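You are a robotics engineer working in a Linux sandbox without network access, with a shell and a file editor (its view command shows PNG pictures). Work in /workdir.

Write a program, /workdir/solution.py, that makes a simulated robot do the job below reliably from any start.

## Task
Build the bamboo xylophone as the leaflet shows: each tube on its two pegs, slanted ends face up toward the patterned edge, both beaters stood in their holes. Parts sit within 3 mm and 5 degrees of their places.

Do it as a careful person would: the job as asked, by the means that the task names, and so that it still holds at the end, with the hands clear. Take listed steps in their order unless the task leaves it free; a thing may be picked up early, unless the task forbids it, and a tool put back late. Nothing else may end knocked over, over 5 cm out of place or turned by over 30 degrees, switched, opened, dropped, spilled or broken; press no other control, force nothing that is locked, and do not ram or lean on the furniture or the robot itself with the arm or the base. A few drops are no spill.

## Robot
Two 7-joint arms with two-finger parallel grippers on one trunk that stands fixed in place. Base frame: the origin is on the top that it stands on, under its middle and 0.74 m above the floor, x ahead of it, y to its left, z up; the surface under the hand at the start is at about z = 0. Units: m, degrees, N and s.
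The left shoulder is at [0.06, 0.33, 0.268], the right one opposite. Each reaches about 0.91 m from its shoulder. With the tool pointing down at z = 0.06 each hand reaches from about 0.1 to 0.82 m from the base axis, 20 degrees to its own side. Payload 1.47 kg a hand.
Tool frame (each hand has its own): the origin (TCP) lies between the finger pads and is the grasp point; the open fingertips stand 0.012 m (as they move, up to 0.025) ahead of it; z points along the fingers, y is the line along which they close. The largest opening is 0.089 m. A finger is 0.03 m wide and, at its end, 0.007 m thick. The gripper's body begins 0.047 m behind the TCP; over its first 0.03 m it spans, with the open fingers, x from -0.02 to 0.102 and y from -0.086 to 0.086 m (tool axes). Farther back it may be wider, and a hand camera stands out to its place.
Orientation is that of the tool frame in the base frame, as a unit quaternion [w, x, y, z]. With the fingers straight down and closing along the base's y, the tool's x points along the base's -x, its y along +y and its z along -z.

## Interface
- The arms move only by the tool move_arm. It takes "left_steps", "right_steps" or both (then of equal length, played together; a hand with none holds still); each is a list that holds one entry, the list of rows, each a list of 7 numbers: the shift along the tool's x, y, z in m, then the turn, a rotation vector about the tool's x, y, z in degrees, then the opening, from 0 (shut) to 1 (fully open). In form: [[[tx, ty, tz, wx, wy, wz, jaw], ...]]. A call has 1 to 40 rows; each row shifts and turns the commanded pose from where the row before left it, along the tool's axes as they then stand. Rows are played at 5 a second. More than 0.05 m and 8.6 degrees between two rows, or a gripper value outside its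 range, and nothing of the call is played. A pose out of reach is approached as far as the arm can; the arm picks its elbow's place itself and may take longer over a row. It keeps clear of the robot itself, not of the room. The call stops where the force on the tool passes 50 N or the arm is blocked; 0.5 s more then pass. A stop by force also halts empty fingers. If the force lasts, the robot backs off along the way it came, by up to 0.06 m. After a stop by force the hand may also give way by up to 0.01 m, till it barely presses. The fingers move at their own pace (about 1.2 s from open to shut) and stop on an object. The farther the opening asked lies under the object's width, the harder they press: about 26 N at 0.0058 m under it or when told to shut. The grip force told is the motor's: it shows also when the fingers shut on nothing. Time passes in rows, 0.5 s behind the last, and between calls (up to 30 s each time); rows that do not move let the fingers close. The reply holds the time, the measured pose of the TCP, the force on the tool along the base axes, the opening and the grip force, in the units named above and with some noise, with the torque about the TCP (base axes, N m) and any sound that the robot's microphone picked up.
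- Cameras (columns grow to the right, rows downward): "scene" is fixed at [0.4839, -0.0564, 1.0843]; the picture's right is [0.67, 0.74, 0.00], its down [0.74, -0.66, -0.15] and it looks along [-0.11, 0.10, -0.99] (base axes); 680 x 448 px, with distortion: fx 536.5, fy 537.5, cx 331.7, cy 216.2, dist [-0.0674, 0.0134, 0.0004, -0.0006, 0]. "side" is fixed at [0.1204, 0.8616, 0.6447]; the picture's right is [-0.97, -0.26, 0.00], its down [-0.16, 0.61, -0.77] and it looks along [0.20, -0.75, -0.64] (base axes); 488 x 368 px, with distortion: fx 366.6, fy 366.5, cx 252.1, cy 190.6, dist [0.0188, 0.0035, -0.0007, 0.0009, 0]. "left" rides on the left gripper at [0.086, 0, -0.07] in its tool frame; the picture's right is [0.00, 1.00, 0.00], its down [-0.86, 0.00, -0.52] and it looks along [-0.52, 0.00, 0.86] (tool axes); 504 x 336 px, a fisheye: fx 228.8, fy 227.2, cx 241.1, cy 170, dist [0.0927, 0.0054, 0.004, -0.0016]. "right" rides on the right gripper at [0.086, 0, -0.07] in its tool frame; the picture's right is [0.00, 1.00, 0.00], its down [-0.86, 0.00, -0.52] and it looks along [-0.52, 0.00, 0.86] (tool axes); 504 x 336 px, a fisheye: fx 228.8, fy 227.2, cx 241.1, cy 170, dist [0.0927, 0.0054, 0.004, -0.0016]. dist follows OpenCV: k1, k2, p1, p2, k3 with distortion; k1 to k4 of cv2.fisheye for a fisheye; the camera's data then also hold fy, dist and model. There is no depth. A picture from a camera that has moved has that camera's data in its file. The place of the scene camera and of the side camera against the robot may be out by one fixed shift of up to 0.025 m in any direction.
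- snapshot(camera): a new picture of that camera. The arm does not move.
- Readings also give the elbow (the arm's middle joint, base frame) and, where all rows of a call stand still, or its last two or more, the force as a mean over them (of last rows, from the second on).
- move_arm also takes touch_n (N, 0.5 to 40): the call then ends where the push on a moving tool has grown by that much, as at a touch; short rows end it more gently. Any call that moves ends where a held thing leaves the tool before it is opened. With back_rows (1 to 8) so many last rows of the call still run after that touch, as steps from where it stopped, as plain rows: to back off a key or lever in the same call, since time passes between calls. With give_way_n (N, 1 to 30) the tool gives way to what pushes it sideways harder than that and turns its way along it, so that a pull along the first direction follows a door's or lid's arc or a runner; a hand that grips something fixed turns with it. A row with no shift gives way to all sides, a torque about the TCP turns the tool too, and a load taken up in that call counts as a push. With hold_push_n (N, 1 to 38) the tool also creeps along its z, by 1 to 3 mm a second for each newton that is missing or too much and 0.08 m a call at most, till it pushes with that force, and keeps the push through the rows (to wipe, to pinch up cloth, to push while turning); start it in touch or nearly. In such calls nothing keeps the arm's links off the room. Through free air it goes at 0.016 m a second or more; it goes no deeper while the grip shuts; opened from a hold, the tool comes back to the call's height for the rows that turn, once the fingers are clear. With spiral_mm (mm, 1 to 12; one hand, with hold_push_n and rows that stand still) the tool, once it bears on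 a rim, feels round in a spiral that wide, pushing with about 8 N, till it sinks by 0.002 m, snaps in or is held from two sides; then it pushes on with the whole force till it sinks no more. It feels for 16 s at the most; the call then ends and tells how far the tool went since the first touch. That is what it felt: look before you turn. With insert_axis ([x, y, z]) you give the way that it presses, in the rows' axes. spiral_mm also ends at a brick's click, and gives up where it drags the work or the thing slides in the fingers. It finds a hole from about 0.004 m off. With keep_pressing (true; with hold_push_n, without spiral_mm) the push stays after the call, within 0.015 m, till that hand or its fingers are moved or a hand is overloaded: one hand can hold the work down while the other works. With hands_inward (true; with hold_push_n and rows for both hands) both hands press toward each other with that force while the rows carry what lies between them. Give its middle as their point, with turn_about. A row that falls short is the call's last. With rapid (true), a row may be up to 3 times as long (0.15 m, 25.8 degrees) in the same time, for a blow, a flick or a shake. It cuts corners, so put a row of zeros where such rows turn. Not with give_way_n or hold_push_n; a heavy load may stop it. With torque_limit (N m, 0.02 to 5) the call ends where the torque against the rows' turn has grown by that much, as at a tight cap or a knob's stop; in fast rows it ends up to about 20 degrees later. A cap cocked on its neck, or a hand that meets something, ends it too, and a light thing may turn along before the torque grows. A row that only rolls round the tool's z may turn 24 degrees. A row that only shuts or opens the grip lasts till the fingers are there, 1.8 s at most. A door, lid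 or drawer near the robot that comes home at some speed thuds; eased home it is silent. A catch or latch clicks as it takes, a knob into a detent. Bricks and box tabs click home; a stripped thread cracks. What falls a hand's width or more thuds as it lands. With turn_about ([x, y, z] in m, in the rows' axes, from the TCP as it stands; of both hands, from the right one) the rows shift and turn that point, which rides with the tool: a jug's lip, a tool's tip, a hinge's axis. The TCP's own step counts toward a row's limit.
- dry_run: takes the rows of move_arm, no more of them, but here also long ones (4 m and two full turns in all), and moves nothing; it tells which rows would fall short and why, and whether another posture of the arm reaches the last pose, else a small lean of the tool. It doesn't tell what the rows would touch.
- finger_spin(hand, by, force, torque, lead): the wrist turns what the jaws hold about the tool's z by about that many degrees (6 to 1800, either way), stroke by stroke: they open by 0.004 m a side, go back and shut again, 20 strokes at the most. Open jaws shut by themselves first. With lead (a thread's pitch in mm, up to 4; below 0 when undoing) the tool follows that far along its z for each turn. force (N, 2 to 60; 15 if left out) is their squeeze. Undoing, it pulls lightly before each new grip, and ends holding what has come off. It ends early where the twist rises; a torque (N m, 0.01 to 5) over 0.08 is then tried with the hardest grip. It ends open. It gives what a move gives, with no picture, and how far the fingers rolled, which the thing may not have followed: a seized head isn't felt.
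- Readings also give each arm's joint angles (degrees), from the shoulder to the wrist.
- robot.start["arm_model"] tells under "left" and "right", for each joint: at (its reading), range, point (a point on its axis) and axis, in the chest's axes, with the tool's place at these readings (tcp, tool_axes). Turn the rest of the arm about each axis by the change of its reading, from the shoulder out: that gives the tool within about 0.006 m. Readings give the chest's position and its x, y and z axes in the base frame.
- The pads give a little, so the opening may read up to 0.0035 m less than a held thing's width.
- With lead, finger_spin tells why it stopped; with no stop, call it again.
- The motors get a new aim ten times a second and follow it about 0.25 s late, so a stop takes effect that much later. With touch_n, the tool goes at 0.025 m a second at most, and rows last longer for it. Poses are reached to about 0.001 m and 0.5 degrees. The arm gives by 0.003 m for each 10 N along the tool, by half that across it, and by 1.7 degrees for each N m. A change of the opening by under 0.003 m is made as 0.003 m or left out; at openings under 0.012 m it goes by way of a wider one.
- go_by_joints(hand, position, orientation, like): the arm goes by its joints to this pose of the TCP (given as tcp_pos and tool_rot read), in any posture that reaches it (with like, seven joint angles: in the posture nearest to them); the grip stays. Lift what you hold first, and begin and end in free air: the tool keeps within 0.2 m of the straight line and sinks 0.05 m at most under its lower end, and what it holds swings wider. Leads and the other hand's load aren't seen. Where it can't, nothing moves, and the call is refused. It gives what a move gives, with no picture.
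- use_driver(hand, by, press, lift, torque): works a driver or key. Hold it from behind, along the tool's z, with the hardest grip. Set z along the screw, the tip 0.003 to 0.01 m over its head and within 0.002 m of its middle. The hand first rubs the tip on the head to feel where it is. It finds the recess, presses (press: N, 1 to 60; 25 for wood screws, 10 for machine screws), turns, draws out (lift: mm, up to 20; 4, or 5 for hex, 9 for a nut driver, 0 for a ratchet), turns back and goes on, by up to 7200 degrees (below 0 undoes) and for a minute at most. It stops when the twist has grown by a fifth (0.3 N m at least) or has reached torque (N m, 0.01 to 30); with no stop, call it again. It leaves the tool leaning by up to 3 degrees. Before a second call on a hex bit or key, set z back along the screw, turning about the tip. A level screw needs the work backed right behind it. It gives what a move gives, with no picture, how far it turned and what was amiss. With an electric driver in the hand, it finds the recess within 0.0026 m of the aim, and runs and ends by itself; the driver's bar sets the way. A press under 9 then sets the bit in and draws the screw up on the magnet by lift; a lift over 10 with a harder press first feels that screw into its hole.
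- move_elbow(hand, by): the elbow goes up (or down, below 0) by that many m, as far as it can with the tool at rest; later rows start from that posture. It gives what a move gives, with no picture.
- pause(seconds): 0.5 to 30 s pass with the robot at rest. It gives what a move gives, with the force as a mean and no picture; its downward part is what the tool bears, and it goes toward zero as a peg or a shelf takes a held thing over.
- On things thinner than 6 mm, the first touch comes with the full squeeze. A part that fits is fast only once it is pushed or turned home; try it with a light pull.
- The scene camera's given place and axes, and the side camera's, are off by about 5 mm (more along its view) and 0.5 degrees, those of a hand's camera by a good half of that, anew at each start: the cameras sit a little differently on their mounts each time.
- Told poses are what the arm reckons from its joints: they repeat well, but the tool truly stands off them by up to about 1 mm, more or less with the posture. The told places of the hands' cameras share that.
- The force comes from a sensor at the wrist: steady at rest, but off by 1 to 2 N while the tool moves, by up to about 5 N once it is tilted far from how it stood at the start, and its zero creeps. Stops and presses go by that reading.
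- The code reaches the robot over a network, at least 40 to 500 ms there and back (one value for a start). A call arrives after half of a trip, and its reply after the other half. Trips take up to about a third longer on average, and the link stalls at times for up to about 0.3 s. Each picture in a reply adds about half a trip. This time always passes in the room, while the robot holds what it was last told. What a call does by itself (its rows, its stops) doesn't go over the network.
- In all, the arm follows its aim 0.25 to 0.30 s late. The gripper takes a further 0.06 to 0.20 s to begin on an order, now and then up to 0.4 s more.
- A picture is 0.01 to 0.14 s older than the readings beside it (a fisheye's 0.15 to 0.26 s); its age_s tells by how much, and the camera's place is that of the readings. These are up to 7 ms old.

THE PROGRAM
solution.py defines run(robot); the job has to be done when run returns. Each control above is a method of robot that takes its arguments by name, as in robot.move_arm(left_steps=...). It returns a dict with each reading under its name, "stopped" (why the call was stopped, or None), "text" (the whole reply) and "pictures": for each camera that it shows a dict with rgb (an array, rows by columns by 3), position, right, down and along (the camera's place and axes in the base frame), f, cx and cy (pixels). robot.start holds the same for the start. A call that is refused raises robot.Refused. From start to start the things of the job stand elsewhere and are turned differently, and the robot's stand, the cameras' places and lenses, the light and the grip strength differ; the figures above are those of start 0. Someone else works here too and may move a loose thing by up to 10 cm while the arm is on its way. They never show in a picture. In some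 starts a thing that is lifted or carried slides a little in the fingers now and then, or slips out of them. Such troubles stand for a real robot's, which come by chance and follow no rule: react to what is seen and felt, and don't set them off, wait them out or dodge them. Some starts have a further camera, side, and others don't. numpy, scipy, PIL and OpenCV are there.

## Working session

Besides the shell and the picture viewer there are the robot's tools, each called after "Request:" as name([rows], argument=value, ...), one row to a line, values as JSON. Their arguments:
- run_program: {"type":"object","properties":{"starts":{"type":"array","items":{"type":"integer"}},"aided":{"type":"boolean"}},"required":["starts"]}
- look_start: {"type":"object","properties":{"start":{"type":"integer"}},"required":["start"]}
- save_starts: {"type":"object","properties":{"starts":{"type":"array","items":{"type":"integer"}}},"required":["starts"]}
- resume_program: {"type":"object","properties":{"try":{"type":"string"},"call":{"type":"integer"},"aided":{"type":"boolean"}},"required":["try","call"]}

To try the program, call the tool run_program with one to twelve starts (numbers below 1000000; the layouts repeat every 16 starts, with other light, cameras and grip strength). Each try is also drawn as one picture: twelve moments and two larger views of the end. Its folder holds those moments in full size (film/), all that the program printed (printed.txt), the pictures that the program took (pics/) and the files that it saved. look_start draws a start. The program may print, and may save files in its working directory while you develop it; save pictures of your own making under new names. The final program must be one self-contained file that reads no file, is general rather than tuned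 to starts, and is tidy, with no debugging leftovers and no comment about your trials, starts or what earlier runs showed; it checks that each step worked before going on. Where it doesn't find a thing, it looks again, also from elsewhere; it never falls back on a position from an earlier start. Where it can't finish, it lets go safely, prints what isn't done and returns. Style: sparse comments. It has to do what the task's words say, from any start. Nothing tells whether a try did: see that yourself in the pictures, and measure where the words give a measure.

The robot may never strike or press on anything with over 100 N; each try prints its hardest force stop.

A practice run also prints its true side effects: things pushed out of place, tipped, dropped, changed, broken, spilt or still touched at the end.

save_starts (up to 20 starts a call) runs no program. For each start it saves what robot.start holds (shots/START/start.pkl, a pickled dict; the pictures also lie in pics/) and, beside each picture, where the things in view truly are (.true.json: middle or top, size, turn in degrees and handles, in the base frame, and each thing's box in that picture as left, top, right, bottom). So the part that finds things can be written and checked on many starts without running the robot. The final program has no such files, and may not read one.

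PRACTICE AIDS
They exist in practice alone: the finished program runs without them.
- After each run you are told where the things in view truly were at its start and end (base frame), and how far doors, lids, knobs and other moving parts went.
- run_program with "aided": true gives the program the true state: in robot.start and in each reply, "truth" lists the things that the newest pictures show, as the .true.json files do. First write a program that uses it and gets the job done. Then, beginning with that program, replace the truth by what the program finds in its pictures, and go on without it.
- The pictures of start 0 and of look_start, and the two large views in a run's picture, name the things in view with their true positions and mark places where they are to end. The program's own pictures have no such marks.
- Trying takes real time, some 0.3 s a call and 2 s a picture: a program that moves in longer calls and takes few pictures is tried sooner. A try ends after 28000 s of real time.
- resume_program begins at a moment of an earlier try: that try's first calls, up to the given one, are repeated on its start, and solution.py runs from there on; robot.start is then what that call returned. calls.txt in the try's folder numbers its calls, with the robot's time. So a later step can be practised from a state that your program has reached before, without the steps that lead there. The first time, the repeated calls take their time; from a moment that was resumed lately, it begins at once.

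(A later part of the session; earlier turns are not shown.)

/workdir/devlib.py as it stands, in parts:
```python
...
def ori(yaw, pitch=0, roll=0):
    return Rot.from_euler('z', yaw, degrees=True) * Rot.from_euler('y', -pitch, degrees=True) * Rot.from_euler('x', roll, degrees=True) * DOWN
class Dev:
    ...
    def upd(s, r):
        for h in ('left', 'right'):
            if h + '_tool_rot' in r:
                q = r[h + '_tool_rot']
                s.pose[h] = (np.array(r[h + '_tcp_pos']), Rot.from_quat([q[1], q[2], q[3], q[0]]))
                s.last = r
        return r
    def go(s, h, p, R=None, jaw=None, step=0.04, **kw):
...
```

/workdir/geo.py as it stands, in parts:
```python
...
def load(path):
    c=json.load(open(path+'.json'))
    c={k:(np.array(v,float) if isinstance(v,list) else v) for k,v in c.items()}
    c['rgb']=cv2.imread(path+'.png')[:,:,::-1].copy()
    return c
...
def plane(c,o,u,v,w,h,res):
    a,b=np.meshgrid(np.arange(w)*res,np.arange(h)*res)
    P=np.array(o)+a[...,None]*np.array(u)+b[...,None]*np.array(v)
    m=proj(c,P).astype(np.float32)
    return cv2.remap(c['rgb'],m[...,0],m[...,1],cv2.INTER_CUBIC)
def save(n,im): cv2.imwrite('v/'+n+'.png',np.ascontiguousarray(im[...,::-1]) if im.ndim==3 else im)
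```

Request:
run_program(starts=[5], aided=true)

```text
start 5: the program ran to its end; ended at 149 s after 105 calls; force stops 0; side effects: none; picture: runs/003_start5/film.png
truly, at the start (base frame, m): xylophone board middle [0.434, -0.011, 0.009], turned 174.0 degrees; trestle middle [0.311, -0.285, 0.07], turned -111.0 degrees; beater middle [0.357, -0.17, 0.063], turned -111.0 degrees; trestle middle [0.356, -0.303, 0.07], turned -111.0 degrees; beater middle [0.402, -0.187, 0.063], turned -111.0 degrees; pink banded bamboo tube middle [0.29, 0.327, 0.009], turned -98.0 degrees; purple banded bamboo tube middle [0.105, -0.234, 0.009], turned -71.0 degrees; blue banded bamboo tube middle [0.328, 0.221, 0.009], turned -91.0 degrees; teal banded bamboo tube middle [0.274, 0.45, 0.009], turned -102.0 degrees; green banded bamboo tube middle [0.128, -0.029, 0.009], turned 138.0 degrees; yellow banded bamboo tube middle [0.237, 0.16, 0.009], turned -107.0 degrees; orange banded bamboo tube middle [0.311, 0.391, 0.009], turned -90.0 degrees; red banded bamboo tube middle [0.335, 0.277, 0.009], turned -90.0 degrees; trestle stand middle [0.339, -0.281, 0.009], turned -111.0 degrees; lantern leaflet middle [0.551, -0.38, 0.133], turned 90.0 degrees; xylophone leaflet middle [0.553, 0.374, 0.133], turned -92.0 degrees
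truly, at the end (base frame, m): xylophone board middle [0.434, -0.011, 0.009], turned 174.0 degrees; trestle middle [0.312, -0.285, 0.07], turned -111.0 degrees; beater middle [0.354, -0.17, 0.063], turned -109.0 degrees; trestle middle [0.356, -0.303, 0.07], turned -111.0 degrees; beater middle [0.402, -0.187, 0.063], turned -111.0 degrees; pink banded bamboo tube middle [0.29, 0.327, 0.009], turned -98.0 degrees; purple banded bamboo tube middle [0.105, -0.234, 0.009], turned -71.0 degrees; blue banded bamboo tube middle [0.328, 0.221, 0.009], turned -91.0 degrees; teal banded bamboo tube middle [0.274, 0.45, 0.009], turned -102.0 degrees; green banded bamboo tube middle [0.128, -0.029, 0.009], turned 138.0 degrees; yellow banded bamboo tube middle [0.237, 0.16, 0.009], turned -107.0 degrees; orange banded bamboo tube middle [0.311, 0.391, 0.009], turned -90.0 degrees; red banded bamboo tube middle [0.335, 0.277, 0.009], turned -90.0 degrees; trestle stand middle [0.339, -0.282, 0.009], turned -111.0 degrees; lantern leaflet middle [0.551, -0.38, 0.133], turned 90.0 degrees; xylophone leaflet middle [0.553, 0.374, 0.133], turned -92.0 degrees
] [0.2, 0.0, 0.5] 0.0888 None
go right [ 0.28 -0.25  0.3 ] err [0.9 0.5 0.4] [ 0.34 -0.06 -0.09] [-110.0, 60.9, 150.7, 142.5, -25.3, 94.2, -106.2] [0.3, -0.1, -0.8] 0.0888 None
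go right [ 0.3429 -0.3184  0.2416] err [-0.5 -1.5  0.2] [-0.29  0.45 -0.43] [-125.4, 53.7, 134.5, 143.9, -25.6, 80.5, -81.6] [-0.2, 0.0, 0.1] 0.0888 None
go right [ 0.3247 -0.3182  0.2416] err [ 0.2  0.4 -0.3] [-0.1   0.04  0.23] [-141.2, 56.9, 146.1, 152.5, -20.9, 73.8, -47.2] [0.0, 0.0, 0.2] 0.0888 None
go right [ 0.3  -0.25  0.33] err [-0.7  0.   0.8] [ 0.11 -0.34  0.11] [-101.0, 60.2, 147.4, 134.7, -28.5, 99.5, -124.1] [0.2, -0.2, 0.1] 0.0888 None
go left [0.3715 0.277  0.0821] err [-0.4  0.8  0.4] [0.35 0.21 0.08] [41.6, -8.5, -33.3, 150.1, -4.5, 47.3, -167.5] [0.3, 0.2, 0.1] 0.0888 None
go left [0.3593 0.2477 0.0821] err [ 0.3 -1.1 -0.4] [-0.58 -0.07 -0.07] [92.0, -31.1, -75.4, 149.6, -40.9, 57.2, -175.4] [-0.1, 0.4, 0.0] 0.0888 None
go left [0.33   0.2355 0.0821] err [6.  2.4 0.3] [-0.06 -0.27 10.48] [116.8, -115.9, -70.8, 150.5, -86.4, 131.6, -175.3] [0.1, 0.3, -0.3] 0.0888 None
go left [0.29   0.2715 0.0544] err [ 43.3 -33.3  27.4] [ 0.34 -0.14 10.01] [116.7, -115.7, -71.1, 150.9, -86.3, 131.6, -175.3] [0.2, -0.4, -0.3] 0.0888 None
go left [0.3    0.3637 0.0743] err [  32.3 -123.4    8.2] [ 0.34 -0.14 10.01] [116.3, -115.7, -71.0, 151.2, -86.0, 131.7, -175.4] [0.0, 0.1, -0.2] 0.0888 None
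go left [0.3    0.1637 0.0743] err [-0.2  0.3 -0.8] [0.31 0.05 0.33] [127.3, -98.0, -76.6, 150.2, -80.7, 113.8, -171.8] [0.1, -0.2, -0.2] 0.0888 None
go left [0.3  0.17 0.3 ] err [-0.6  0.1  0.5] [-0.49 -0.32 -0.  ] [136.3, -89.1, -40.2, 130.7, -52.0, 124.4, -170.3] [0.0, 0.0, -0.3] 0.0888 None
go left [0.3  0.08 0.33] err [-0.3  9.6 -3.6] [6.16 0.28 0.23] [128.5, -115.8, -41.6, 147.1, -65.7, 93.3, -175.1] [0.4, -0.3, 0.1] 0.0888 None
go right [ 0.3 -0.1  0.3] err [ 0.5  0.2 -0.9] [-0.46 -0.11  0.  ] [-87.8, 37.4, 143.7, 130.9, -21.5, 81.6, -114.7] [0.0, 0.6, 0.5] 0.0888 None
grip right 0.089 0.0888 0.0 [0.3, 0.3, 0.3] 126.7
grip right 0.03 0.0305 0.1 [0.2, 0.4, 0.6] 129.6
grip right 0.018 0.0175 0.0 [0.1, 0.3, 0.6] 131.8
grip right 0 0.0 19.5 [0.2, 0.5, 0.5] 134.1
go right [ 0.3 -0.1  0.3] err [1.2 0.2 0.4] [ 0.24  0.08 -0.08] [-45.7, 70.8, 130.5, 126.5, -48.7, 107.1, -175.3] [0.1, 0.3, -0.2] 0.0 None
grip right 0.089 0.0888 0.1 [0.3, 0.4, 0.3] 140.5
grip right 0.03 0.03 0.0 [0.3, 0.4, 0.1] 143.4
grip right 0.018 0.0181 0.1 [0.5, 0.5, 0.3] 145.6
grip right 0 0.0 21.8 [0.5, 0.4, 0.3] 147.9
```

```bash
cd /workdir; ls runs/003_start5; head -28 runs/003_start5/printed.txt | cut -c1-170; python3 -c "
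import pickle
from geo import *
L=pickle.load(open('runs/003_start5/log.pkl','rb'))
print([(i,p['tag']) for i,p in enumerate(L)])
def sheet(idx,name,cols=3,s=1.3):
    ims=[cv2.resize(L[i]['rgb'],None,fx=s,fy=s,interpolation=cv2.INTER_CUBIC) for i in idx]
    while len(ims)%cols: ims.append(ims[0]*0)
    save(name,np.vstack([np.hstack(ims[r:r+cols]) for r in range(0,len(ims),cols)]))
sheet([4,8,11,13,14,15,16,17,20],'a')
"
```

```text
calls.txt
film
film.png
log.pkl
pics
printed.txt
solution.py
go left [0.35 0.35 0.35] err [-0.5  0.3  0.2] [-0.34  0.   -0.11] [32.0, -41.1, -23.6, 128.4, -15.0, 90.2, -166.3] [-0.2, -0.1, 0.4] 0.0888 None
go right [ 0.36 -0.2   0.36] err [-0.7 -0.2 -0.4] [-0.11 -0.23 -0.11] [76.4, -39.0, -35.2, 121.4, -21.5, 91.9, -133.0] [0.5, -0.3, 0.1] 0.0888 None
go right [ 0.4  -0.05  0.33] err [-0.1  1.1 -0.4] [-0.23  0.34  0.  ] [85.8, -9.9, -42.2, 107.9, -6.6, 79.9, -134.8] [0.2, -0.2, -0.1] 0.0888 None
go right [ 0.3646 -0.011   0.2046] err [ 0.2 -0.1  0.3] [0.11 0.   0.  ] [85.9, -5.2, -38.7, 125.4, -3.7, 58.6, -130.8] [0.0, -0.7, 0.2] 0.0888 None
go right [ 0.4554 -0.011   0.1668] err [0.3 0.1 0. ] [0.32 0.07 0.4 ] [64.0, 34.0, -41.6, 88.0, 31.4, 91.1, -164.0] [0.3, -0.6, -0.4] 0.0888 None
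go right [ 0.3849 -0.0601  0.2046] err [-0.8  0.7  0.6] [-0.08 -0.41 -0.08] [-48.5, 51.5, 106.8, 125.2, -50.0, 80.0, -145.9] [0.2, -0.3, 0.1] 0.0888 None
go right [ 0.434  -0.0397  0.1952] err [-4.4 -2.1 -0.5] [ 0.74 -0.02 -3.91] [-11.8, 101.4, 126.7, 106.2, -90.9, 137.3, -175.4] [0.1, -0.4, 0.6] 0.0888 None
go right [0.434  0.0136 0.1369] err [ -4.4 -50.2  50.6] [13.71 -0.46 -3.97] [-14.0, 94.9, 119.9, 104.5, -86.2, 131.5, -175.4] [0.2, -0.3, 0.2] 0.0888 None
go right [ 0.4594 -0.0364  0.2138] err [-30.   -0.3 -26.3] [ -1.2   -0.34 -49.  ] [-14.0, 95.0, 120.0, 104.6, -86.2, 131.5, -175.4] [0.3, -0.6, 0.1] 0.0888 None
go right [ 0.4354 -0.011   0.2171] err [ -6.  -25.7 -29.6] [  7.14   6.8  -93.8 ] [-14.0, 95.0, 120.0, 104.6, -86.2, 131.5, -175.4] [0.3, -0.2, 0.2] 0.0888 None
go right [ 0.4  -0.02  0.25] err [-0.2  0.3  0. ] [ 0.08 -0.24  0.  ] [-14.4, 94.9, 128.8, 108.7, -81.5, 128.2, -174.6] [0.1, -0.5, 0.0] 0.0888 None
go right [0.33   0.0378 0.0772] err [-0.4 -0.7 -0.3] [-0.11 -0.02 -0.16] [-5.4, 98.3, 104.8, 111.1, -88.4, 121.4, -164.0] [0.0, -0.4, 0.1] 0.0888 None
go right [0.4    0.0378 0.0772] err [ 0.5 -0.2 -0.1] [-0.02  0.27  0.21] [-5.6, 96.6, 104.7, 101.3, -92.2, 120.6, -175.3] [0.0, -0.2, -0.3] 0.0888 None
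go right [0.47   0.0378 0.0772] err [-65.4  -0.6   0.1] [-0.03  0.22 -0.19] [-6.2, 93.6, 102.4, 100.6, -89.9, 117.8, -175.4] [-0.2, 0.0, 0.3] 0.0888 None
go right [0.53   0.0378 0.0772] err [-124.4   -0.3   -0. ] [-0.03  0.22 -0.19] [-6.5, 91.8, 101.0, 100.4, -88.4, 116.1, -175.5] [0.2, -0.5, 0.1] 0.0888 None
go right [ 0.33 -0.1   0.33] err [-1.6  0.  -0.7] [-0.   -0.65 -0.16] [-27.2, 84.3, 137.2, 116.5, -59.2, 127.7, -167.5] [0.3, -0.3, 0.1] 0.0888 None
go right [ 0.348  -0.2576  0.2387] err [-0.9 -0.3 -0.3] [ 0.33  0.29 -0.1 ] [-50.1, 95.4, 131.2, 129.7, -58.6, 138.3, -159.3] [0.7, -0.4, 1.0] 0.0888 None
go right [ 0.3697 -0.2734  0.2188] err [ 0.3  0.4 -0.2] [-0.24  0.27 -0.18] [-58.7, 93.6, 124.4, 125.7, -58.2, 130.7, -131.3] [0.5, 0.0, -0.2] 0.0888 None
go right [ 0.3745 -0.3095  0.199 ] err [0. 0. 0.] [-0.29  0.13  0.12] [-75.6, 96.1, 120.7, 129.8, -57.3, 119.9, -94.7] [0.7, -0.3, 0.1] 0.0888 None
go right [ 0.3055 -0.2831  0.1951] err [ 0.  -0.  -0.2] [ 0.23 -0.35  0.24] [-84.4, 99.8, 135.7, 161.6, -64.6, 114.7, -84.0] [0.3, 0.1, 0.2] 0.0888 None
go right [ 0.2783 -0.274   0.1303] err [16.  -5.5 38.6] [ 5.7  13.93  0.23] [-88.1, 103.0, 136.0, 172.9, -71.5, 113.4, -81.8] [0.3, 0.2, 0.1] 0.0888 None
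go right [ 0.3337 -0.2157  0.1194] err [ 0.5 -0.   1.3] [-0.36 -0.48  0.  ] [-98.8, 47.1, 136.2, 171.2, -79.2, 63.9, -63.7] [-0.4, -0.4, 2.9] 0.0888 None
go right [ 0.2787 -0.3457  0.1394] err [ 41.1  97.3 -15.7] [-0.26 -0.35  0.16] [-121.4, 53.4, 150.9, 178.7, -72.2, 55.7, -75.6] [0.2, 0.0, 0.5] 0.0888 None
go right [ 0.28 -0.25  0.3 ] err [0.9 0.5 0.4] [ 0.34 -0.06 -0.09] [-110.0, 60.9, 150.7, 142.5, -25.3, 94.2, -106.2] [0.3, -0.1, -0.8] 0.0888 None
go right [ 0.3429 -0.3184  0.2416] err [-0.5 -1.5  0.2] [-0.29  0.45 -0.43] [-125.4, 53.7, 134.5, 143.9, -25.6, 80.5, -81.6] [-0.2, 0.0, 0.1] 0.0888 None
go right [ 0.3247 -0.3182  0.2416] err [ 0.2  0.4 -0.3] [-0.1   0.04  0.23] [-141.2, 56.9, 146.1, 152.5, -20.9, 73.8, -47.2] [0.0, 0.0, 0.2] 0.0888 None
go right [ 0.3  -0.25  0.33] err [-0.7  0.   0.8] [ 0.11 -0.34  0.11] [-101.0, 60.2, 147.4, 134.7, -28.5, 99.5, -124.1] [0.2, -0.2, 0.1] 0.0888 None
go left [0.3715 0.277  0.0821] err [-0.4  0.8  0.4] [0.35 0.21 0.08] [41.6, -8.5, -33.3, 150.1, -4.5, 47.3, -167.5] [0.3, 0.2, 0.1] 0.0888 None
[(0, 'board'), (1, 'board'), (2, 'board'), (3, 'board'), (4, 'board'), (5, 'board'), (6, 'board'), (7, 'boardnear'), (8, 'boardnear'), (9, 'boardnear'), (10, 'boardnear'), (11, 'tr'), (12, 'tr'), (13, 'tr'), (14, 'tr'), (15, 'tr'), (16, 'tr'), (17, 'tr'), (18, 'tr'), (19, 'tr'), (20, 'tube'), (21, 'tube'), (22, 'tube'), (23, 'tube'), (24, 'tube'), (25, 'tube'), (26, 'gripper'), (27, 'gripper'), (28, 'gripper'), (29, 'gripper'), (30, 'gripper'), (31, 'gripper'), (32, 'gripper'), (33, 'gripper')]
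```

View /workdir/v/a.png

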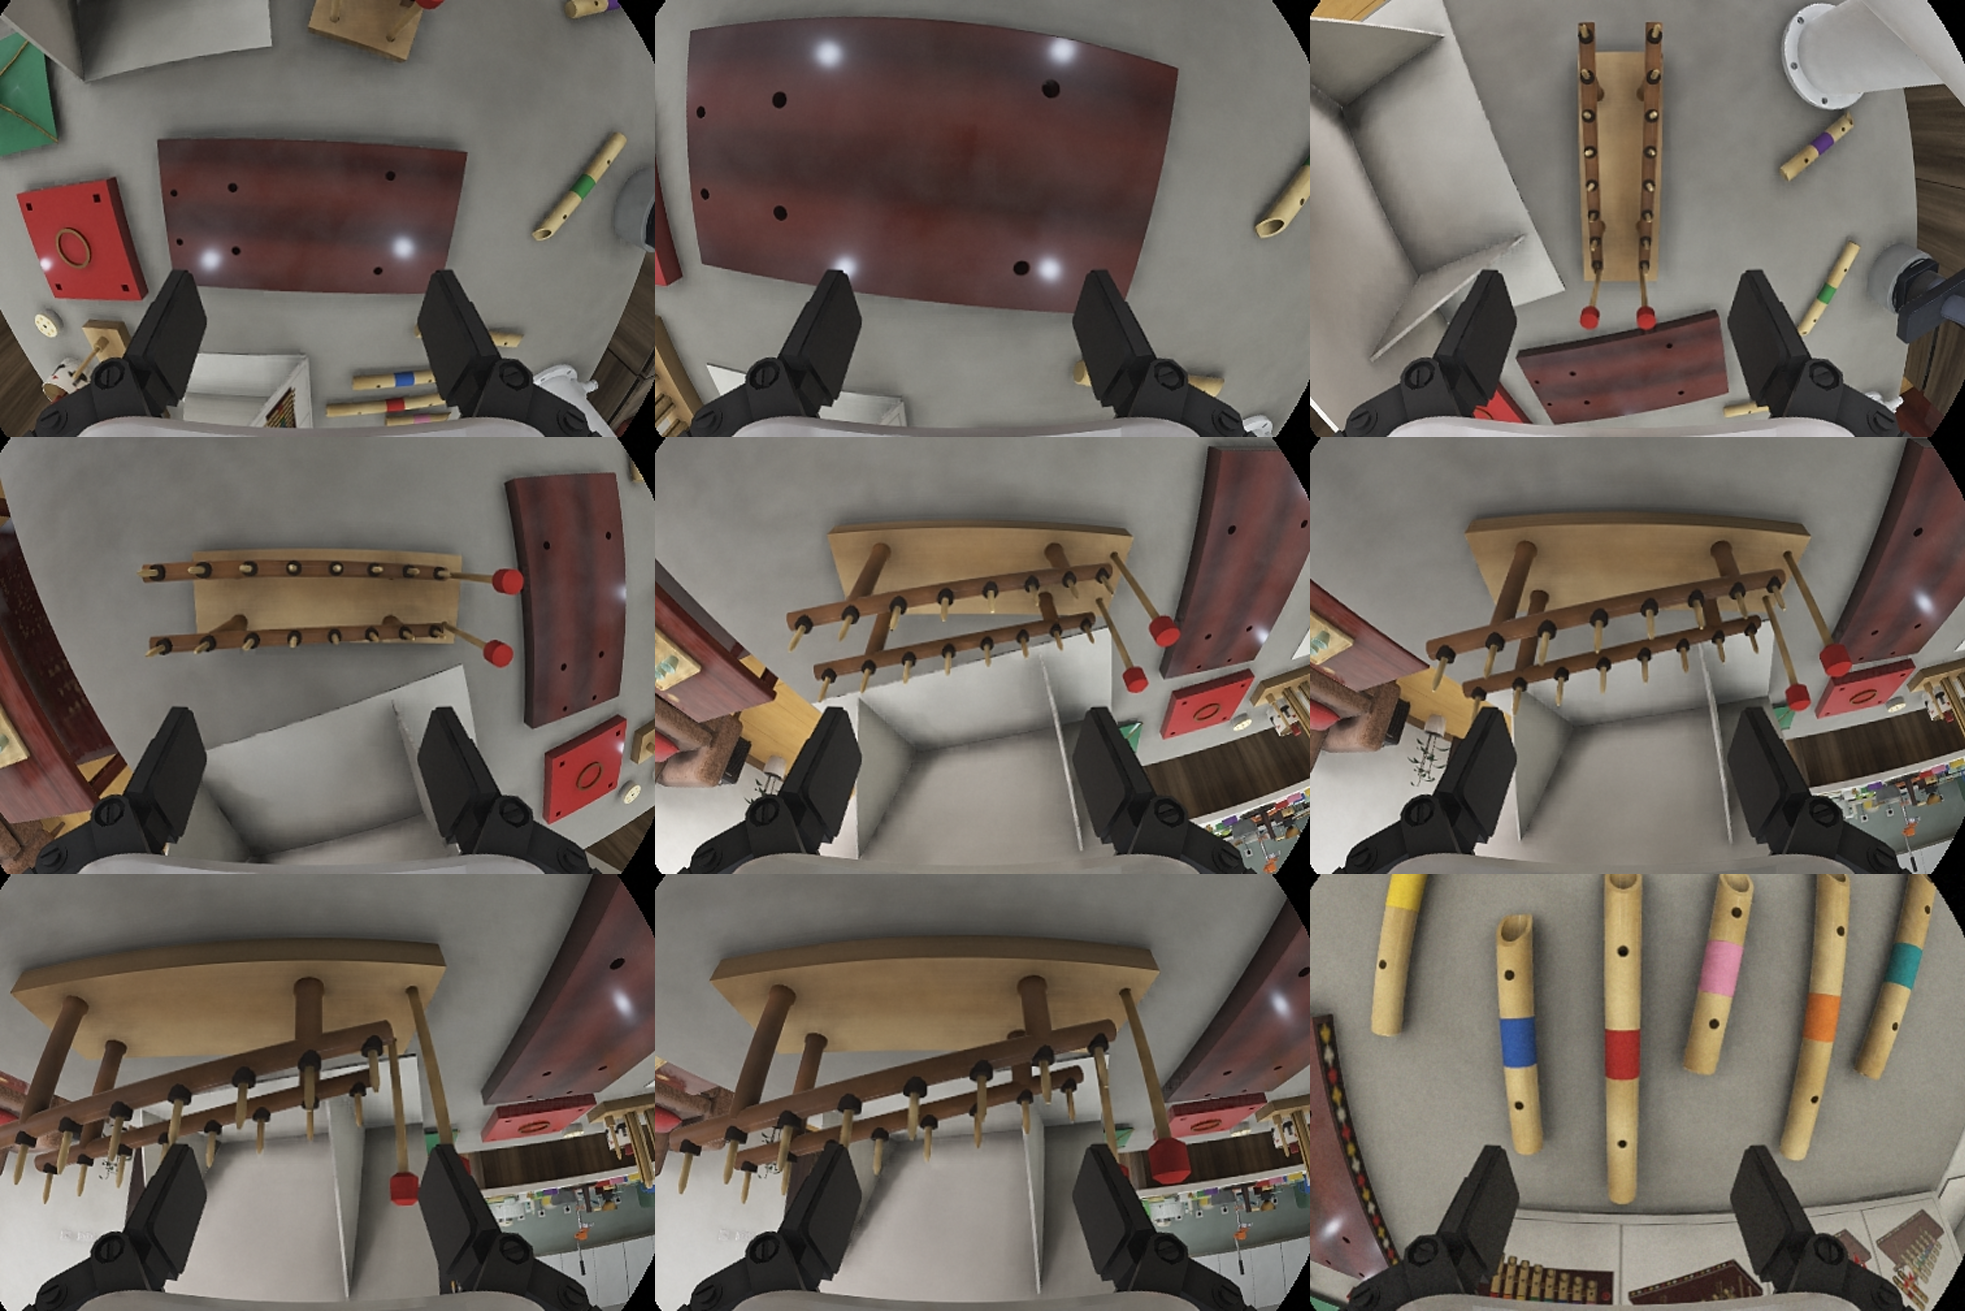

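```bash
cd /workdir; cat >> geo.py <<'E'
def sheet(ims,name,cols=3,s=1.0):
    ims=[cv2.resize(i,None,fx=s,fy=s,interpolation=cv2.INTER_CUBIC) for i in ims]
    H=max(i.shape[0] for i in ims); W=max(i.shape[1] for i in ims)
    ims=[np.pad(i,((0,H-i.shape[0]),(0,W-i.shape[1]),(0,0))) for i in ims]
    while len(ims)%cols: ims.append(ims[0]*0)
    save(name,np.vstack([np.hstack(ims[r:r+cols]) for r in range(0,len(ims),cols)]))
E
python3 -c "
import pickle
from geo import *
L=pickle.load(open('runs/003_start5/log.pkl','rb'))
out=[]
for i in (26,28,30,31,32,33):
    p,R=L[i]['pose']['right']
    u=R[:,0] if i<30 else R[:,1]
    if u[0]>0: u=-u
    o=p-u*0.12-R[:,2]*0.2
    im=plane(L[i],o,u,R[:,2],400,420,0.0006)
    im=(255*(im/255.)**0.7).astype(np.uint8)
    for k in range(0,400,1):
        pass
    for z in np.arange(-0.2,0.05,0.02):
        y=int((z+0.2)/0.0006); cv2.line(im,(0,y),(10,y),(255,0,0)); cv2.putText(im,'%d'%round(z*1000),(12,y+4),0,0.35,(255,0,0))
    for x in np.arange(-0.1,0.12,0.02):
        xx=int((x+0.12)/0.0006); cv2.line(im,(xx,410),(xx,420),(255,0,0)); cv2.putText(im,'%d'%round(x*1000),(xx-10,408),0,0.35,(255,0,0))
    cv2.drawMarker(im,(200,333),(0,255,0),0,8)
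    out.append(im)
print(L[30]['position'],L[30]['pose']['right'][0])
sheet(out,'a',3)
"
```

```text
[0.2992 0.2004 0.3171] [ 0.3    -0.1002  0.3004]
```

View /workdir/v/a.png

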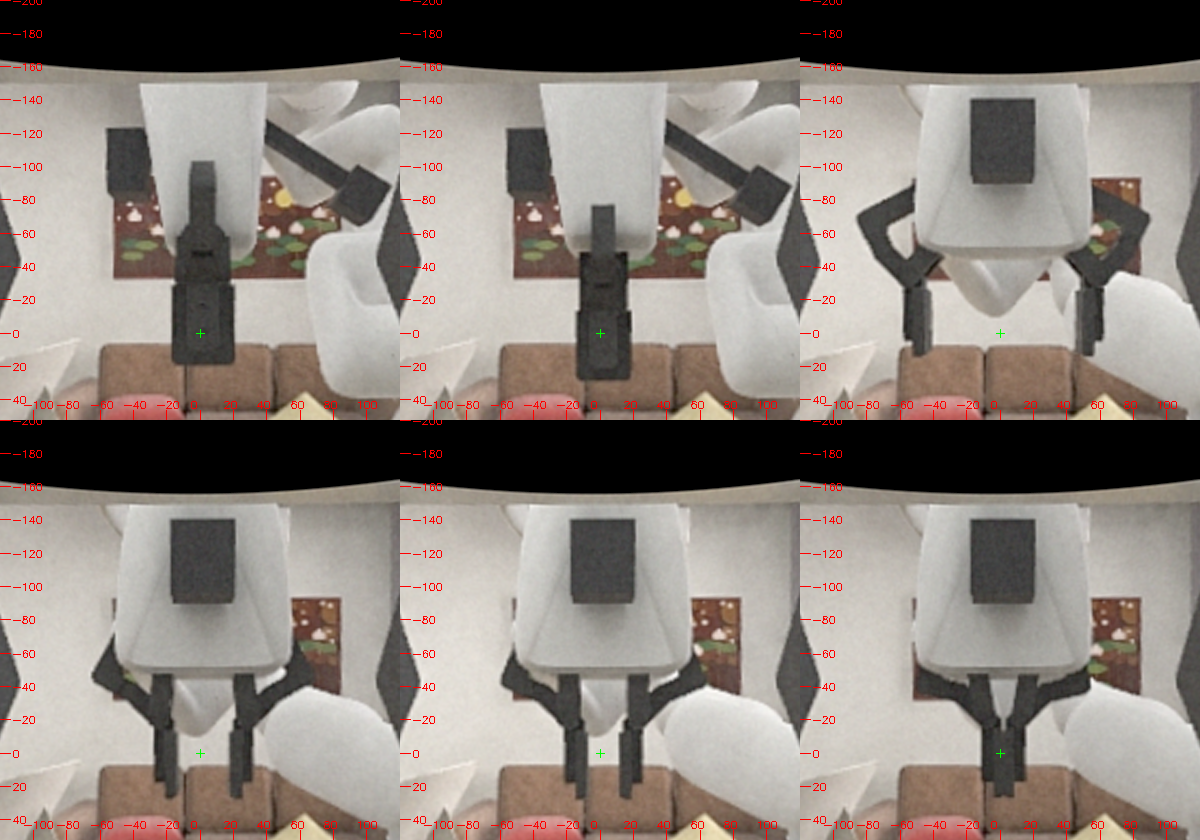

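```bash
cd /workdir
cat >> geo.py <<'E'
def ticks(im,x0,y0,res,step=0.02,sx=1,sy=1):
    im=np.ascontiguousarray(im)
    H,W=im.shape[:2]
    for k in range(-40,40):
        v=k*step
        x=int(round(sx*(v-x0)/res)); y=int(round(sy*(v-y0)/res))
        if 0<=x<W: cv2.line(im,(x,H-12),(x,H),(0,255,255)); cv2.putText(im,'%d'%round(v*1000),(x-10,H-14),0,0.4,(0,255,255))
        if 0<=y<H: cv2.line(im,(0,y),(12,y),(0,255,255)); cv2.putText(im,'%d'%round(v*1000),(14,y+4),0,0.4,(0,255,255))
    return im
def gam(im,g=0.7): return (255*(im/255.)**g).astype(np.uint8)
E
python3 -c "
import pickle
from geo import *
L=pickle.load(open('runs/003_start5/log.pkl','rb'))
out=[]
a=np.radians(-111); u=np.array([np.cos(a),np.sin(a),0]); z=np.array([0,0,1.])
for i in (15,16):
    c=np.array([0.311,-0.285,0])
    im=plane(L[i],c-0.14*u+0.145*z,u,-z,1300,700,0.0002)
    out.append(ticks(gam(im),-0.14,0.145,0.0002,0.01,1,-1))
sheet(out,'a',1)
"
```

```text
(no output)
```

View /workdir/v/a.png

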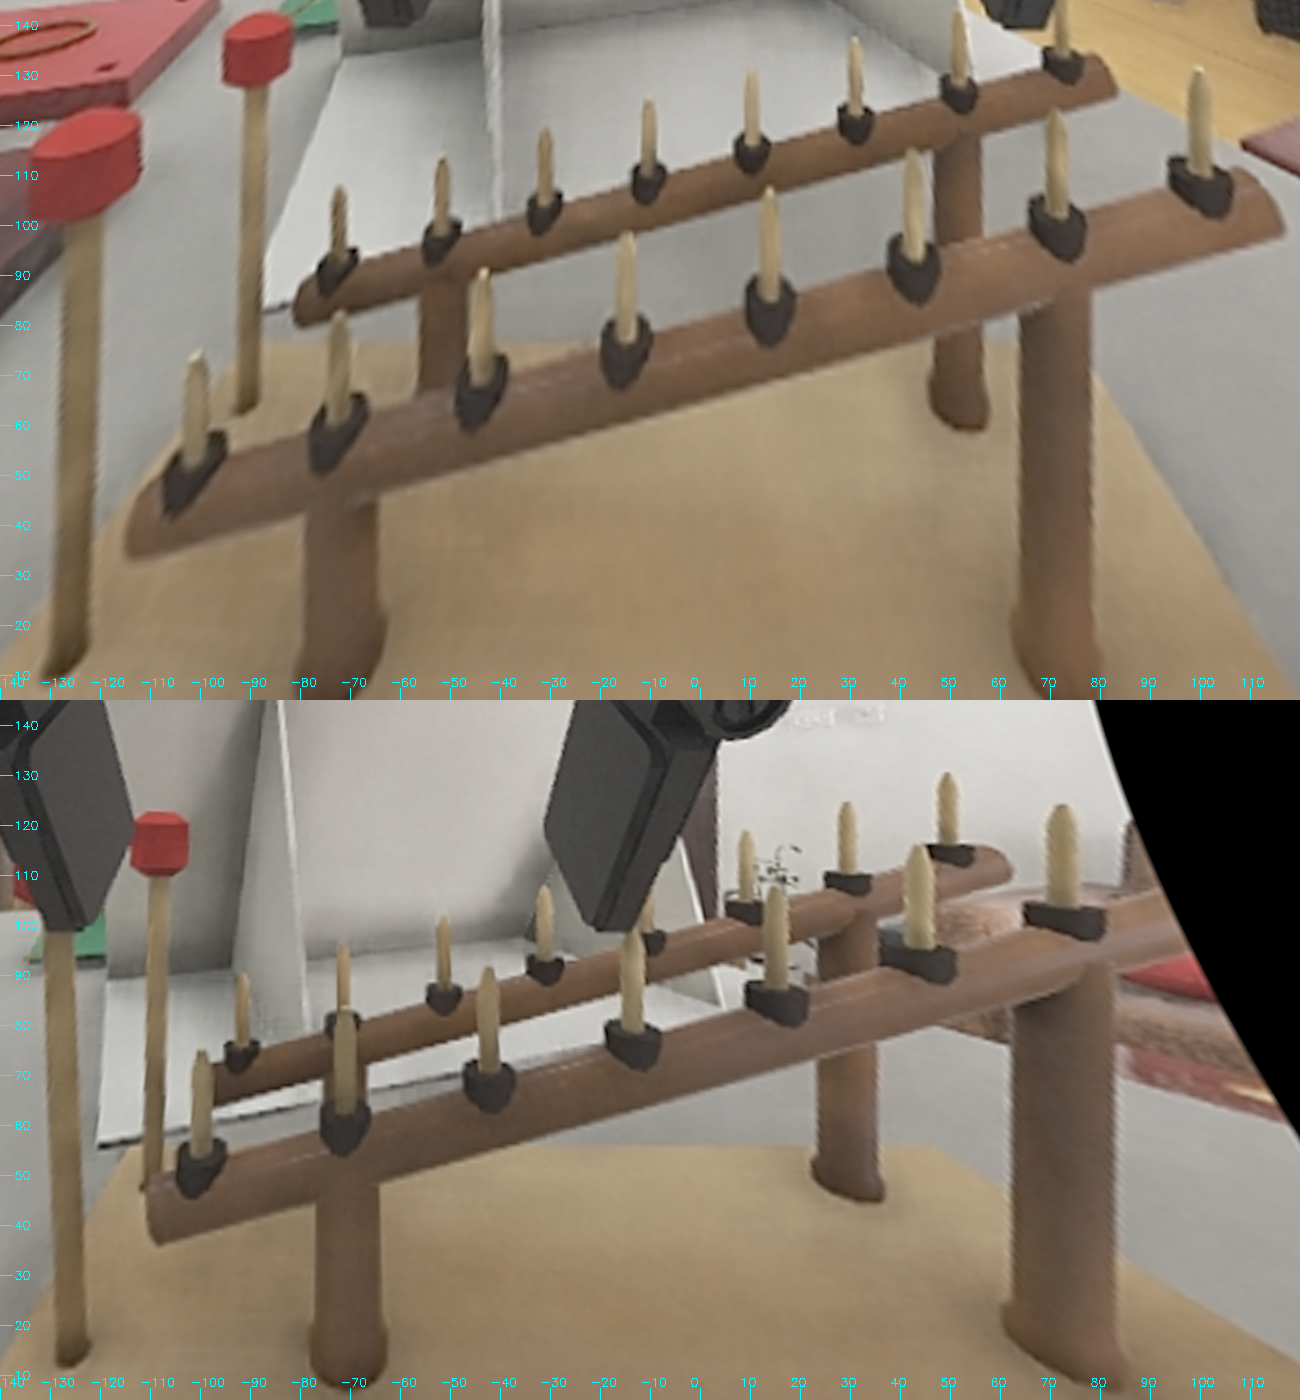

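```bash
cd /workdir; python3 -c "
import pickle
from geo import *
L=pickle.load(open('runs/003_start5/log.pkl','rb'))
out=[]
a=np.radians(174); u=np.array([np.cos(a),np.sin(a),0]); z=np.array([0,0,1.]); v=np.cross(z,u)
c=np.array([0.434,-0.011,0.018])
im=plane(L[8],c-0.15*u+0.085*v,u,-v,1200,680,0.00025)
out.append(ticks(gam(im),-0.15,0.085,0.00025,0.01,1,-1))
a=np.radians(0); u=np.array([np.cos(a),np.sin(a),0]); v=np.cross(z,u)
c=np.array([0.335,0.277,0.018])
im=plane(L[20],c-0.12*u+0.07*v,u,-v,1200,680,0.0002)
out.append(ticks(gam(im),-0.12,0.07,0.0002,0.01,1,-1))
sheet(out,'a',1)
"
```

```text
(no output)
```

View /workdir/v/a.png

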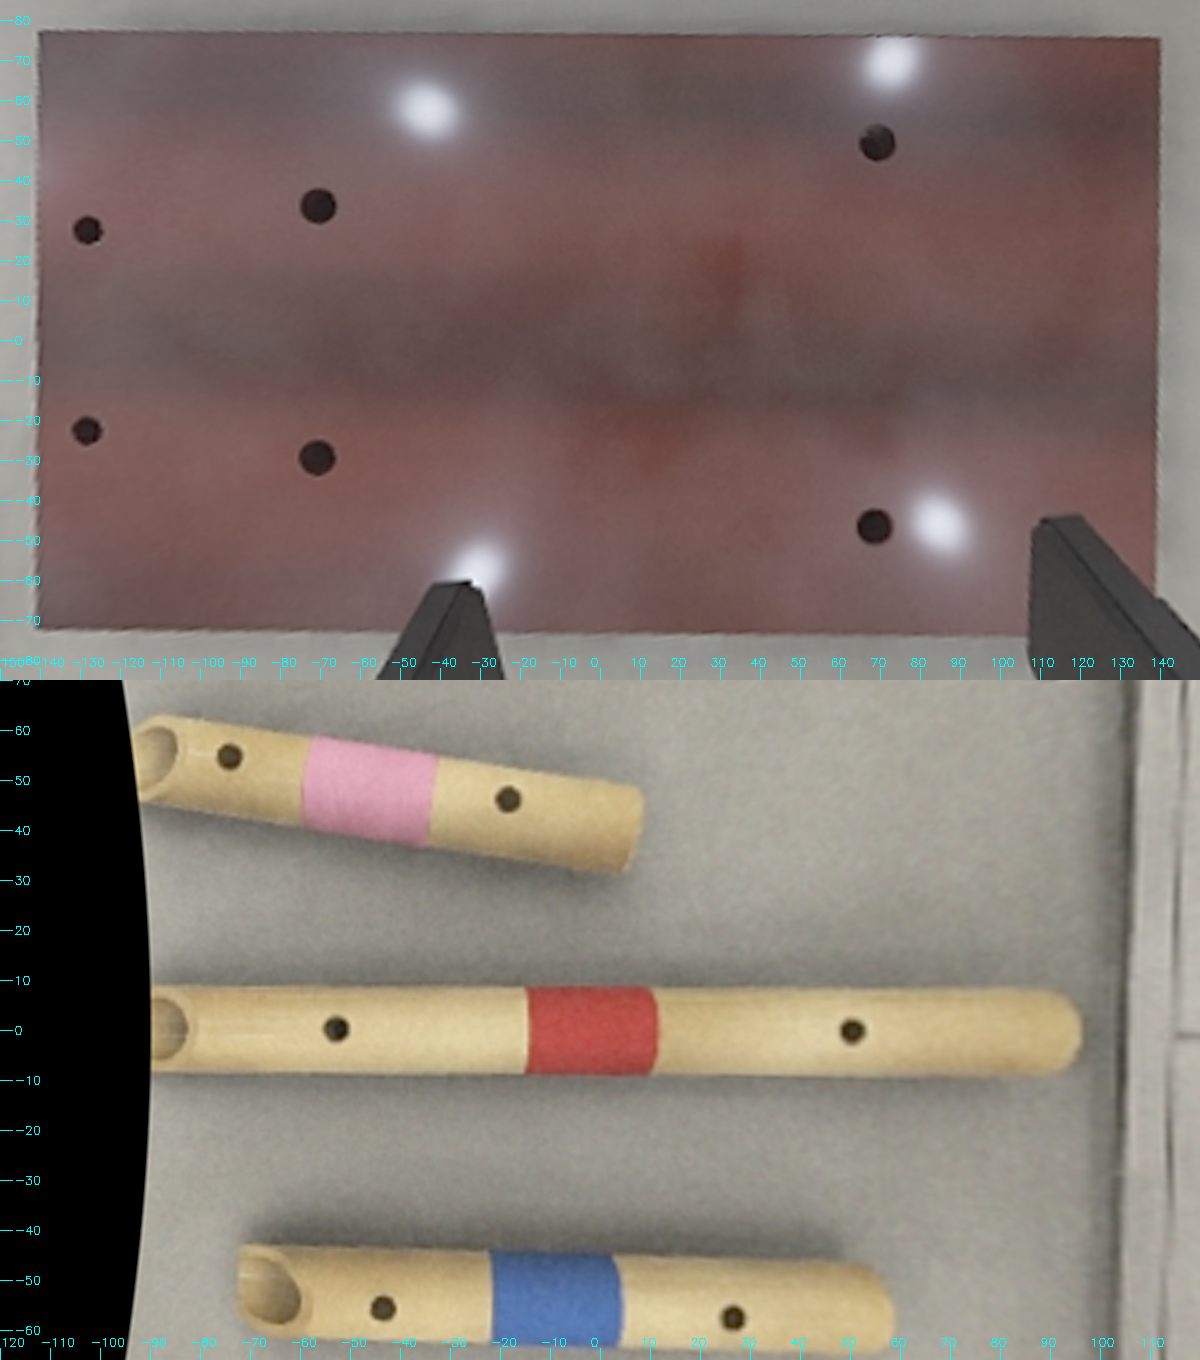

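```bash
cd /workdir
python3 -c "
import pickle, numpy as np
from scipy.spatial.transform import Rotation as Rot
np.set_printoptions(precision=4,suppress=True)
for s in (0,7):
  st=pickle.load(open(f'shots/{s}/start.pkl','rb'))
  for h in ('left','right'):
    m=st['arm_model'][h]
    R=np.eye(3); t=np.zeros(3); 
    print(h)
    for q,p,a in zip(m['at'],m['point'],m['axis']):
        p=R@np.array(p)+t; a=R@np.array(a); a/=np.linalg.norm(a)
        if s==0: print(p,a)
        Q=Rot.from_rotvec(-np.radians(q)*a).as_matrix()
        R=Q@R; t=Q@(t-p)+p
    print('tcp',R@m['tcp']+t,(R@np.array(m['tool_axes']).T).T.ravel())
"

```

```text
left
[0.06 0.33 0.  ] [ 0.  0. -1.]
[0.06 0.33 0.  ] [-0.  1.  0.]
[0.06   0.33   0.2931] [ 0. -0. -1.]
[0.1125 0.33   0.293 ] [ 0.  1. -0.]
[0.035  0.33   0.6356] [-0. -0. -1.]
[0.035  0.33   0.6356] [ 0.0001  1.     -0.    ]
[-0.041   0.33    0.7326] [-0.0001 -0.0001 -1.    ]
tcp [-0.0411  0.33    0.8824] [-1.     -0.      0.0001  0.     -1.      0.0001  0.0001  0.0001  1.    ]
right
[ 0.06 -0.33  0.  ] [0. 0. 1.]
[ 0.06 -0.33  0.  ] [0. 1. 0.]
[ 0.06  -0.33   0.293] [ 0. -0.  1.]
[ 0.1125 -0.33    0.293 ] [-0.      1.      0.0001]
[ 0.0351 -0.33    0.6356] [ 0.0001 -0.0001  1.    ]
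[ 0.0351 -0.33    0.6356] [-0.0001  1.      0.    ]
[-0.0408 -0.3301  0.7326] [ 0.0003 -0.      1.    ]
tcp [-0.0408 -0.3301  0.8824] [-1.     -0.0002  0.0003  0.0002 -1.     -0.      0.0003 -0.      1.    ]
left
tcp [-0.041   0.3299  0.8824] [-1.     -0.0002 -0.      0.0002 -1.      0.     -0.      0.      1.    ]
right
tcp [-0.0411 -0.3299  0.8823] [-1.      0.0003  0.     -0.0003 -1.      0.      0.      0.      1.    ]
```

```bash
cd /workdir; cat > kin.py <<'E'
import numpy as np
def rz(a):
    a=np.asarray(a,float); c,s=np.cos(a),np.sin(a); o=np.zeros_like(a)
    return np.stack([c,-s,o,s,c,o,o,o,o+1],-1).reshape(a.shape+(3,3))
def ry(a):
    a=np.asarray(a,float); c,s=np.cos(a),np.sin(a); o=np.zeros_like(a)
    return np.stack([c,o,s,o,o+1,o,-s,o,c],-1).reshape(a.shape+(3,3))
UP=np.array([.0525,0,.293]); FORE=np.array([-.0775,0,.3426]); HAND=np.array([-.076,0,.2468])
SH={'left':np.array([.06,.33,.268]),'right':np.array([.06,-.33,.268])}
SG={'left':np.array([-1,1,-1,1,-1,1,-1]),'right':np.ones(7)}
LO=np.array([-175,-116,-175,-3,-175,-95,-175.]); HI=np.array([175,118,175,181,175,178,175.])
def fk(h,q):
    q=np.radians(q)*SG[h]
    R3=rz(q[...,0])@ry(q[...,1])@rz(q[...,2]); E=SH[h]+R3@UP
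    R4=R3@ry(q[...,3]); W=E+R4@FORE
    R6=R4@rz(q[...,4])@ry(q[...,5])
    return W+R6@HAND,R6@rz(q[...,6]+np.pi),E,W
def ik(h,p,R):
    q7=np.radians(np.tile(np.arange(-174,175,2.),2)); flip=np.arange(len(q7))>=len(q7)//2
    R6=R@rz(-q7-np.pi); d=p-R6@HAND-SH[h]
    U,F=np.linalg.norm(UP),np.linalg.norm(FORE)
    with np.errstate(invalid='ignore'):
        q4=np.arccos(((d*d).sum(1)-U*U-F*F)/(2*U*F))+np.arctan2(UP[0],UP[2])-np.arctan2(FORE[0],FORE[2])
        a=ry(-q4)@UP+FORE; w=np.einsum('nji,nj->ni',R6,d)
        q5=np.arcsin(-w[:,1]/a[:,0])
    q5=np.where(flip,np.pi-q5,q5)
    q6=np.arctan2(a[:,0]*np.cos(q5),a[:,2])-np.arctan2(w[:,0],w[:,2])
    R3=R6@ry(-q6)@rz(-q5)@ry(-q4)
    q=np.stack([np.arctan2(R3[:,1,2],R3[:,0,2]),np.arccos(np.clip(R3[:,2,2],-1,1)),np.arctan2(R3[:,2,1],-R3[:,2,0]),q4,q5,q6,q7],1)
    q=np.vstack([q,q*[1,-1,1,1,1,1,1]+[np.pi,0,np.pi,0,0,0,0]])
    q=np.degrees(q)*SG[h]; q4=q[:,3].copy(); q=(q+180)%360-180; q[:,3]=q4
    return q[((q>LO)&(q<HI)).all(1)]
E
cat > t2.py <<'E'
def best(h, p, R):
    q = ik(h, np.array(p), R.as_matrix())
    if not len(q): return None
    m = np.minimum(q - LO, HI - q)
    c = (np.maximum(0, 25 - m) ** 2).sum(1) / 100 + (q[:, 2] / 60) ** 2 + (q[:, 4] / 60) ** 2
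    return q[np.argmin(c)]
def run(robot):
    d = Dev(robot)
    def jump(h, p, R, like=None):
        q = best(h, p, R) if like is None else like
        x, y, z, w = R.as_quat()
        t = d.last['t']
        try:
            r = d.upd(robot.go_by_joints(hand=h, position=list(p), orientation=[w, x, y, z], like=[float(v) for v in q]))
            print('jump', h, p, np.round(q), r[h + '_joint angles'], np.round((d.pose[h][0] - p) * 1000, 1), r['stopped'], round(r['t'] - t, 1))
        except robot.Refused as e:
            print('refused', h, p, np.round(q), e)
    def dry(h, p, R):
        p0, R0 = d.pose[h]
        rv = (R0.inv() * R).as_rotvec()
        p = np.array(p); up = np.array([p[0], p[1], p0[2]])
        r = robot.dry_run(**{h + '_steps': [[[*R0.inv().apply(up - p0), *np.degrees(rv), 0.35], [*R.inv().apply(p - up), 0, 0, 0, 0.35]]]})
        print('dry', h, p, r['text'][:260])
    d.go('left', [0.35, 0.25, 0.36], ori(0))
    d.go('right', [0.35, -0.25, 0.36], ori(0))
    jump('left', [0.3, 0.55, 0.38], ori(180))
    jump('right', [0.35, -0.15, 0.36], ori(180))
    d.go('right', [0.35, -0.15, 0.361])
    d.go('right', [0.4, 0.0, 0.36])
    d.go('right', [0.4, 0.0, 0.15])
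    d.go('right', [0.4, 0.0, 0.15], ori(270))
    d.go('right', [0.4, 0.0, 0.15], ori(180))
    d.go('right', [0.4, 0.0, 0.15], ori(90))
    d.go('right', [0.4, 0.0, 0.15], ori(180))
    d.go('right', [0.35, -0.1, 0.3])
    d.go('right', [0.3, -0.33, 0.3])
    d.go('right', [0.3, -0.5, 0.3])
    for r in (0.24, 0.2, 0.17, 0.15):
        for yaw in (180, 90):
            dry('right', [0.06 + r * .7, -0.33 - r * .7, 0.026], ori(yaw - 45))
    jump('right', [0.25, -0.6, 0.38], ori(150))
    d.go('left', [0.35, 0.25, 0.36])
    d.go('left', [0.3, -0.05, 0.25], ori(140))
    for yaw in (19, 199):
        dry('left', [0.105, -0.234, 0.026], ori(yaw))
    for yaw in (90, 180):
        dry('left', [0.22, -0.31, 0.026], ori(yaw))
        dry('left', [0.11, -0.17, 0.026], ori(yaw))
        dry('left', [0.12, 0.01, 0.026], ori(yaw))
        dry('left', [0.07, -0.15, 0.026], ori(yaw))
    d.go('left', [0.35, 0.25, 0.36], ori(180))
    for yaw in (135, 90, 45, -45, -90):
        p = [0.06 + .16 * .7, -0.33 - .16 * .7, 0.1]
        q = ik('right', np.array(p), ori(yaw - 45).as_matrix())
        print(len(q), np.round(q[::max(1, len(q) // 6)]).tolist())
        jump('right', [p[0], p[1], 0.2], ori(yaw - 45), best('right', p, ori(yaw - 45)))
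        dry('right', [p[0], p[1], 0.026], ori(yaw - 45))
E
cat devlib.py kin.py t2.py > solution.py; python3 -c "
from kin import *
import pickle
st=pickle.load(open('shots/0/start.pkl','rb'))
for h in SH:
    p,R,E,W=fk(h,np.array(st['arm_model'][h]['at'])); print(p,E,R.round(3).ravel())
    q=ik(h,p,R); print(len(q), np.abs(fk(h,q)[0]-p).max(), np.abs(q-st['arm_model'][h]['at']).max(1).min())
"
```

```text
[0.54443604 0.04850947 0.27227996] [0.19371759 0.29224064 0.5312472 ] [-1.     0.001  0.001  0.001  1.     0.    -0.001  0.    -1.   ]
127 6.036837696399289e-16 2.34687499384469
[ 0.41842298 -0.3318848   0.28065254] [ 0.01597718 -0.1891012   0.52648553] [-1. -0.  0. -0.  1.  0. -0.  0. -1.]
256 7.216449660063518e-16 0.033491247667349455
```

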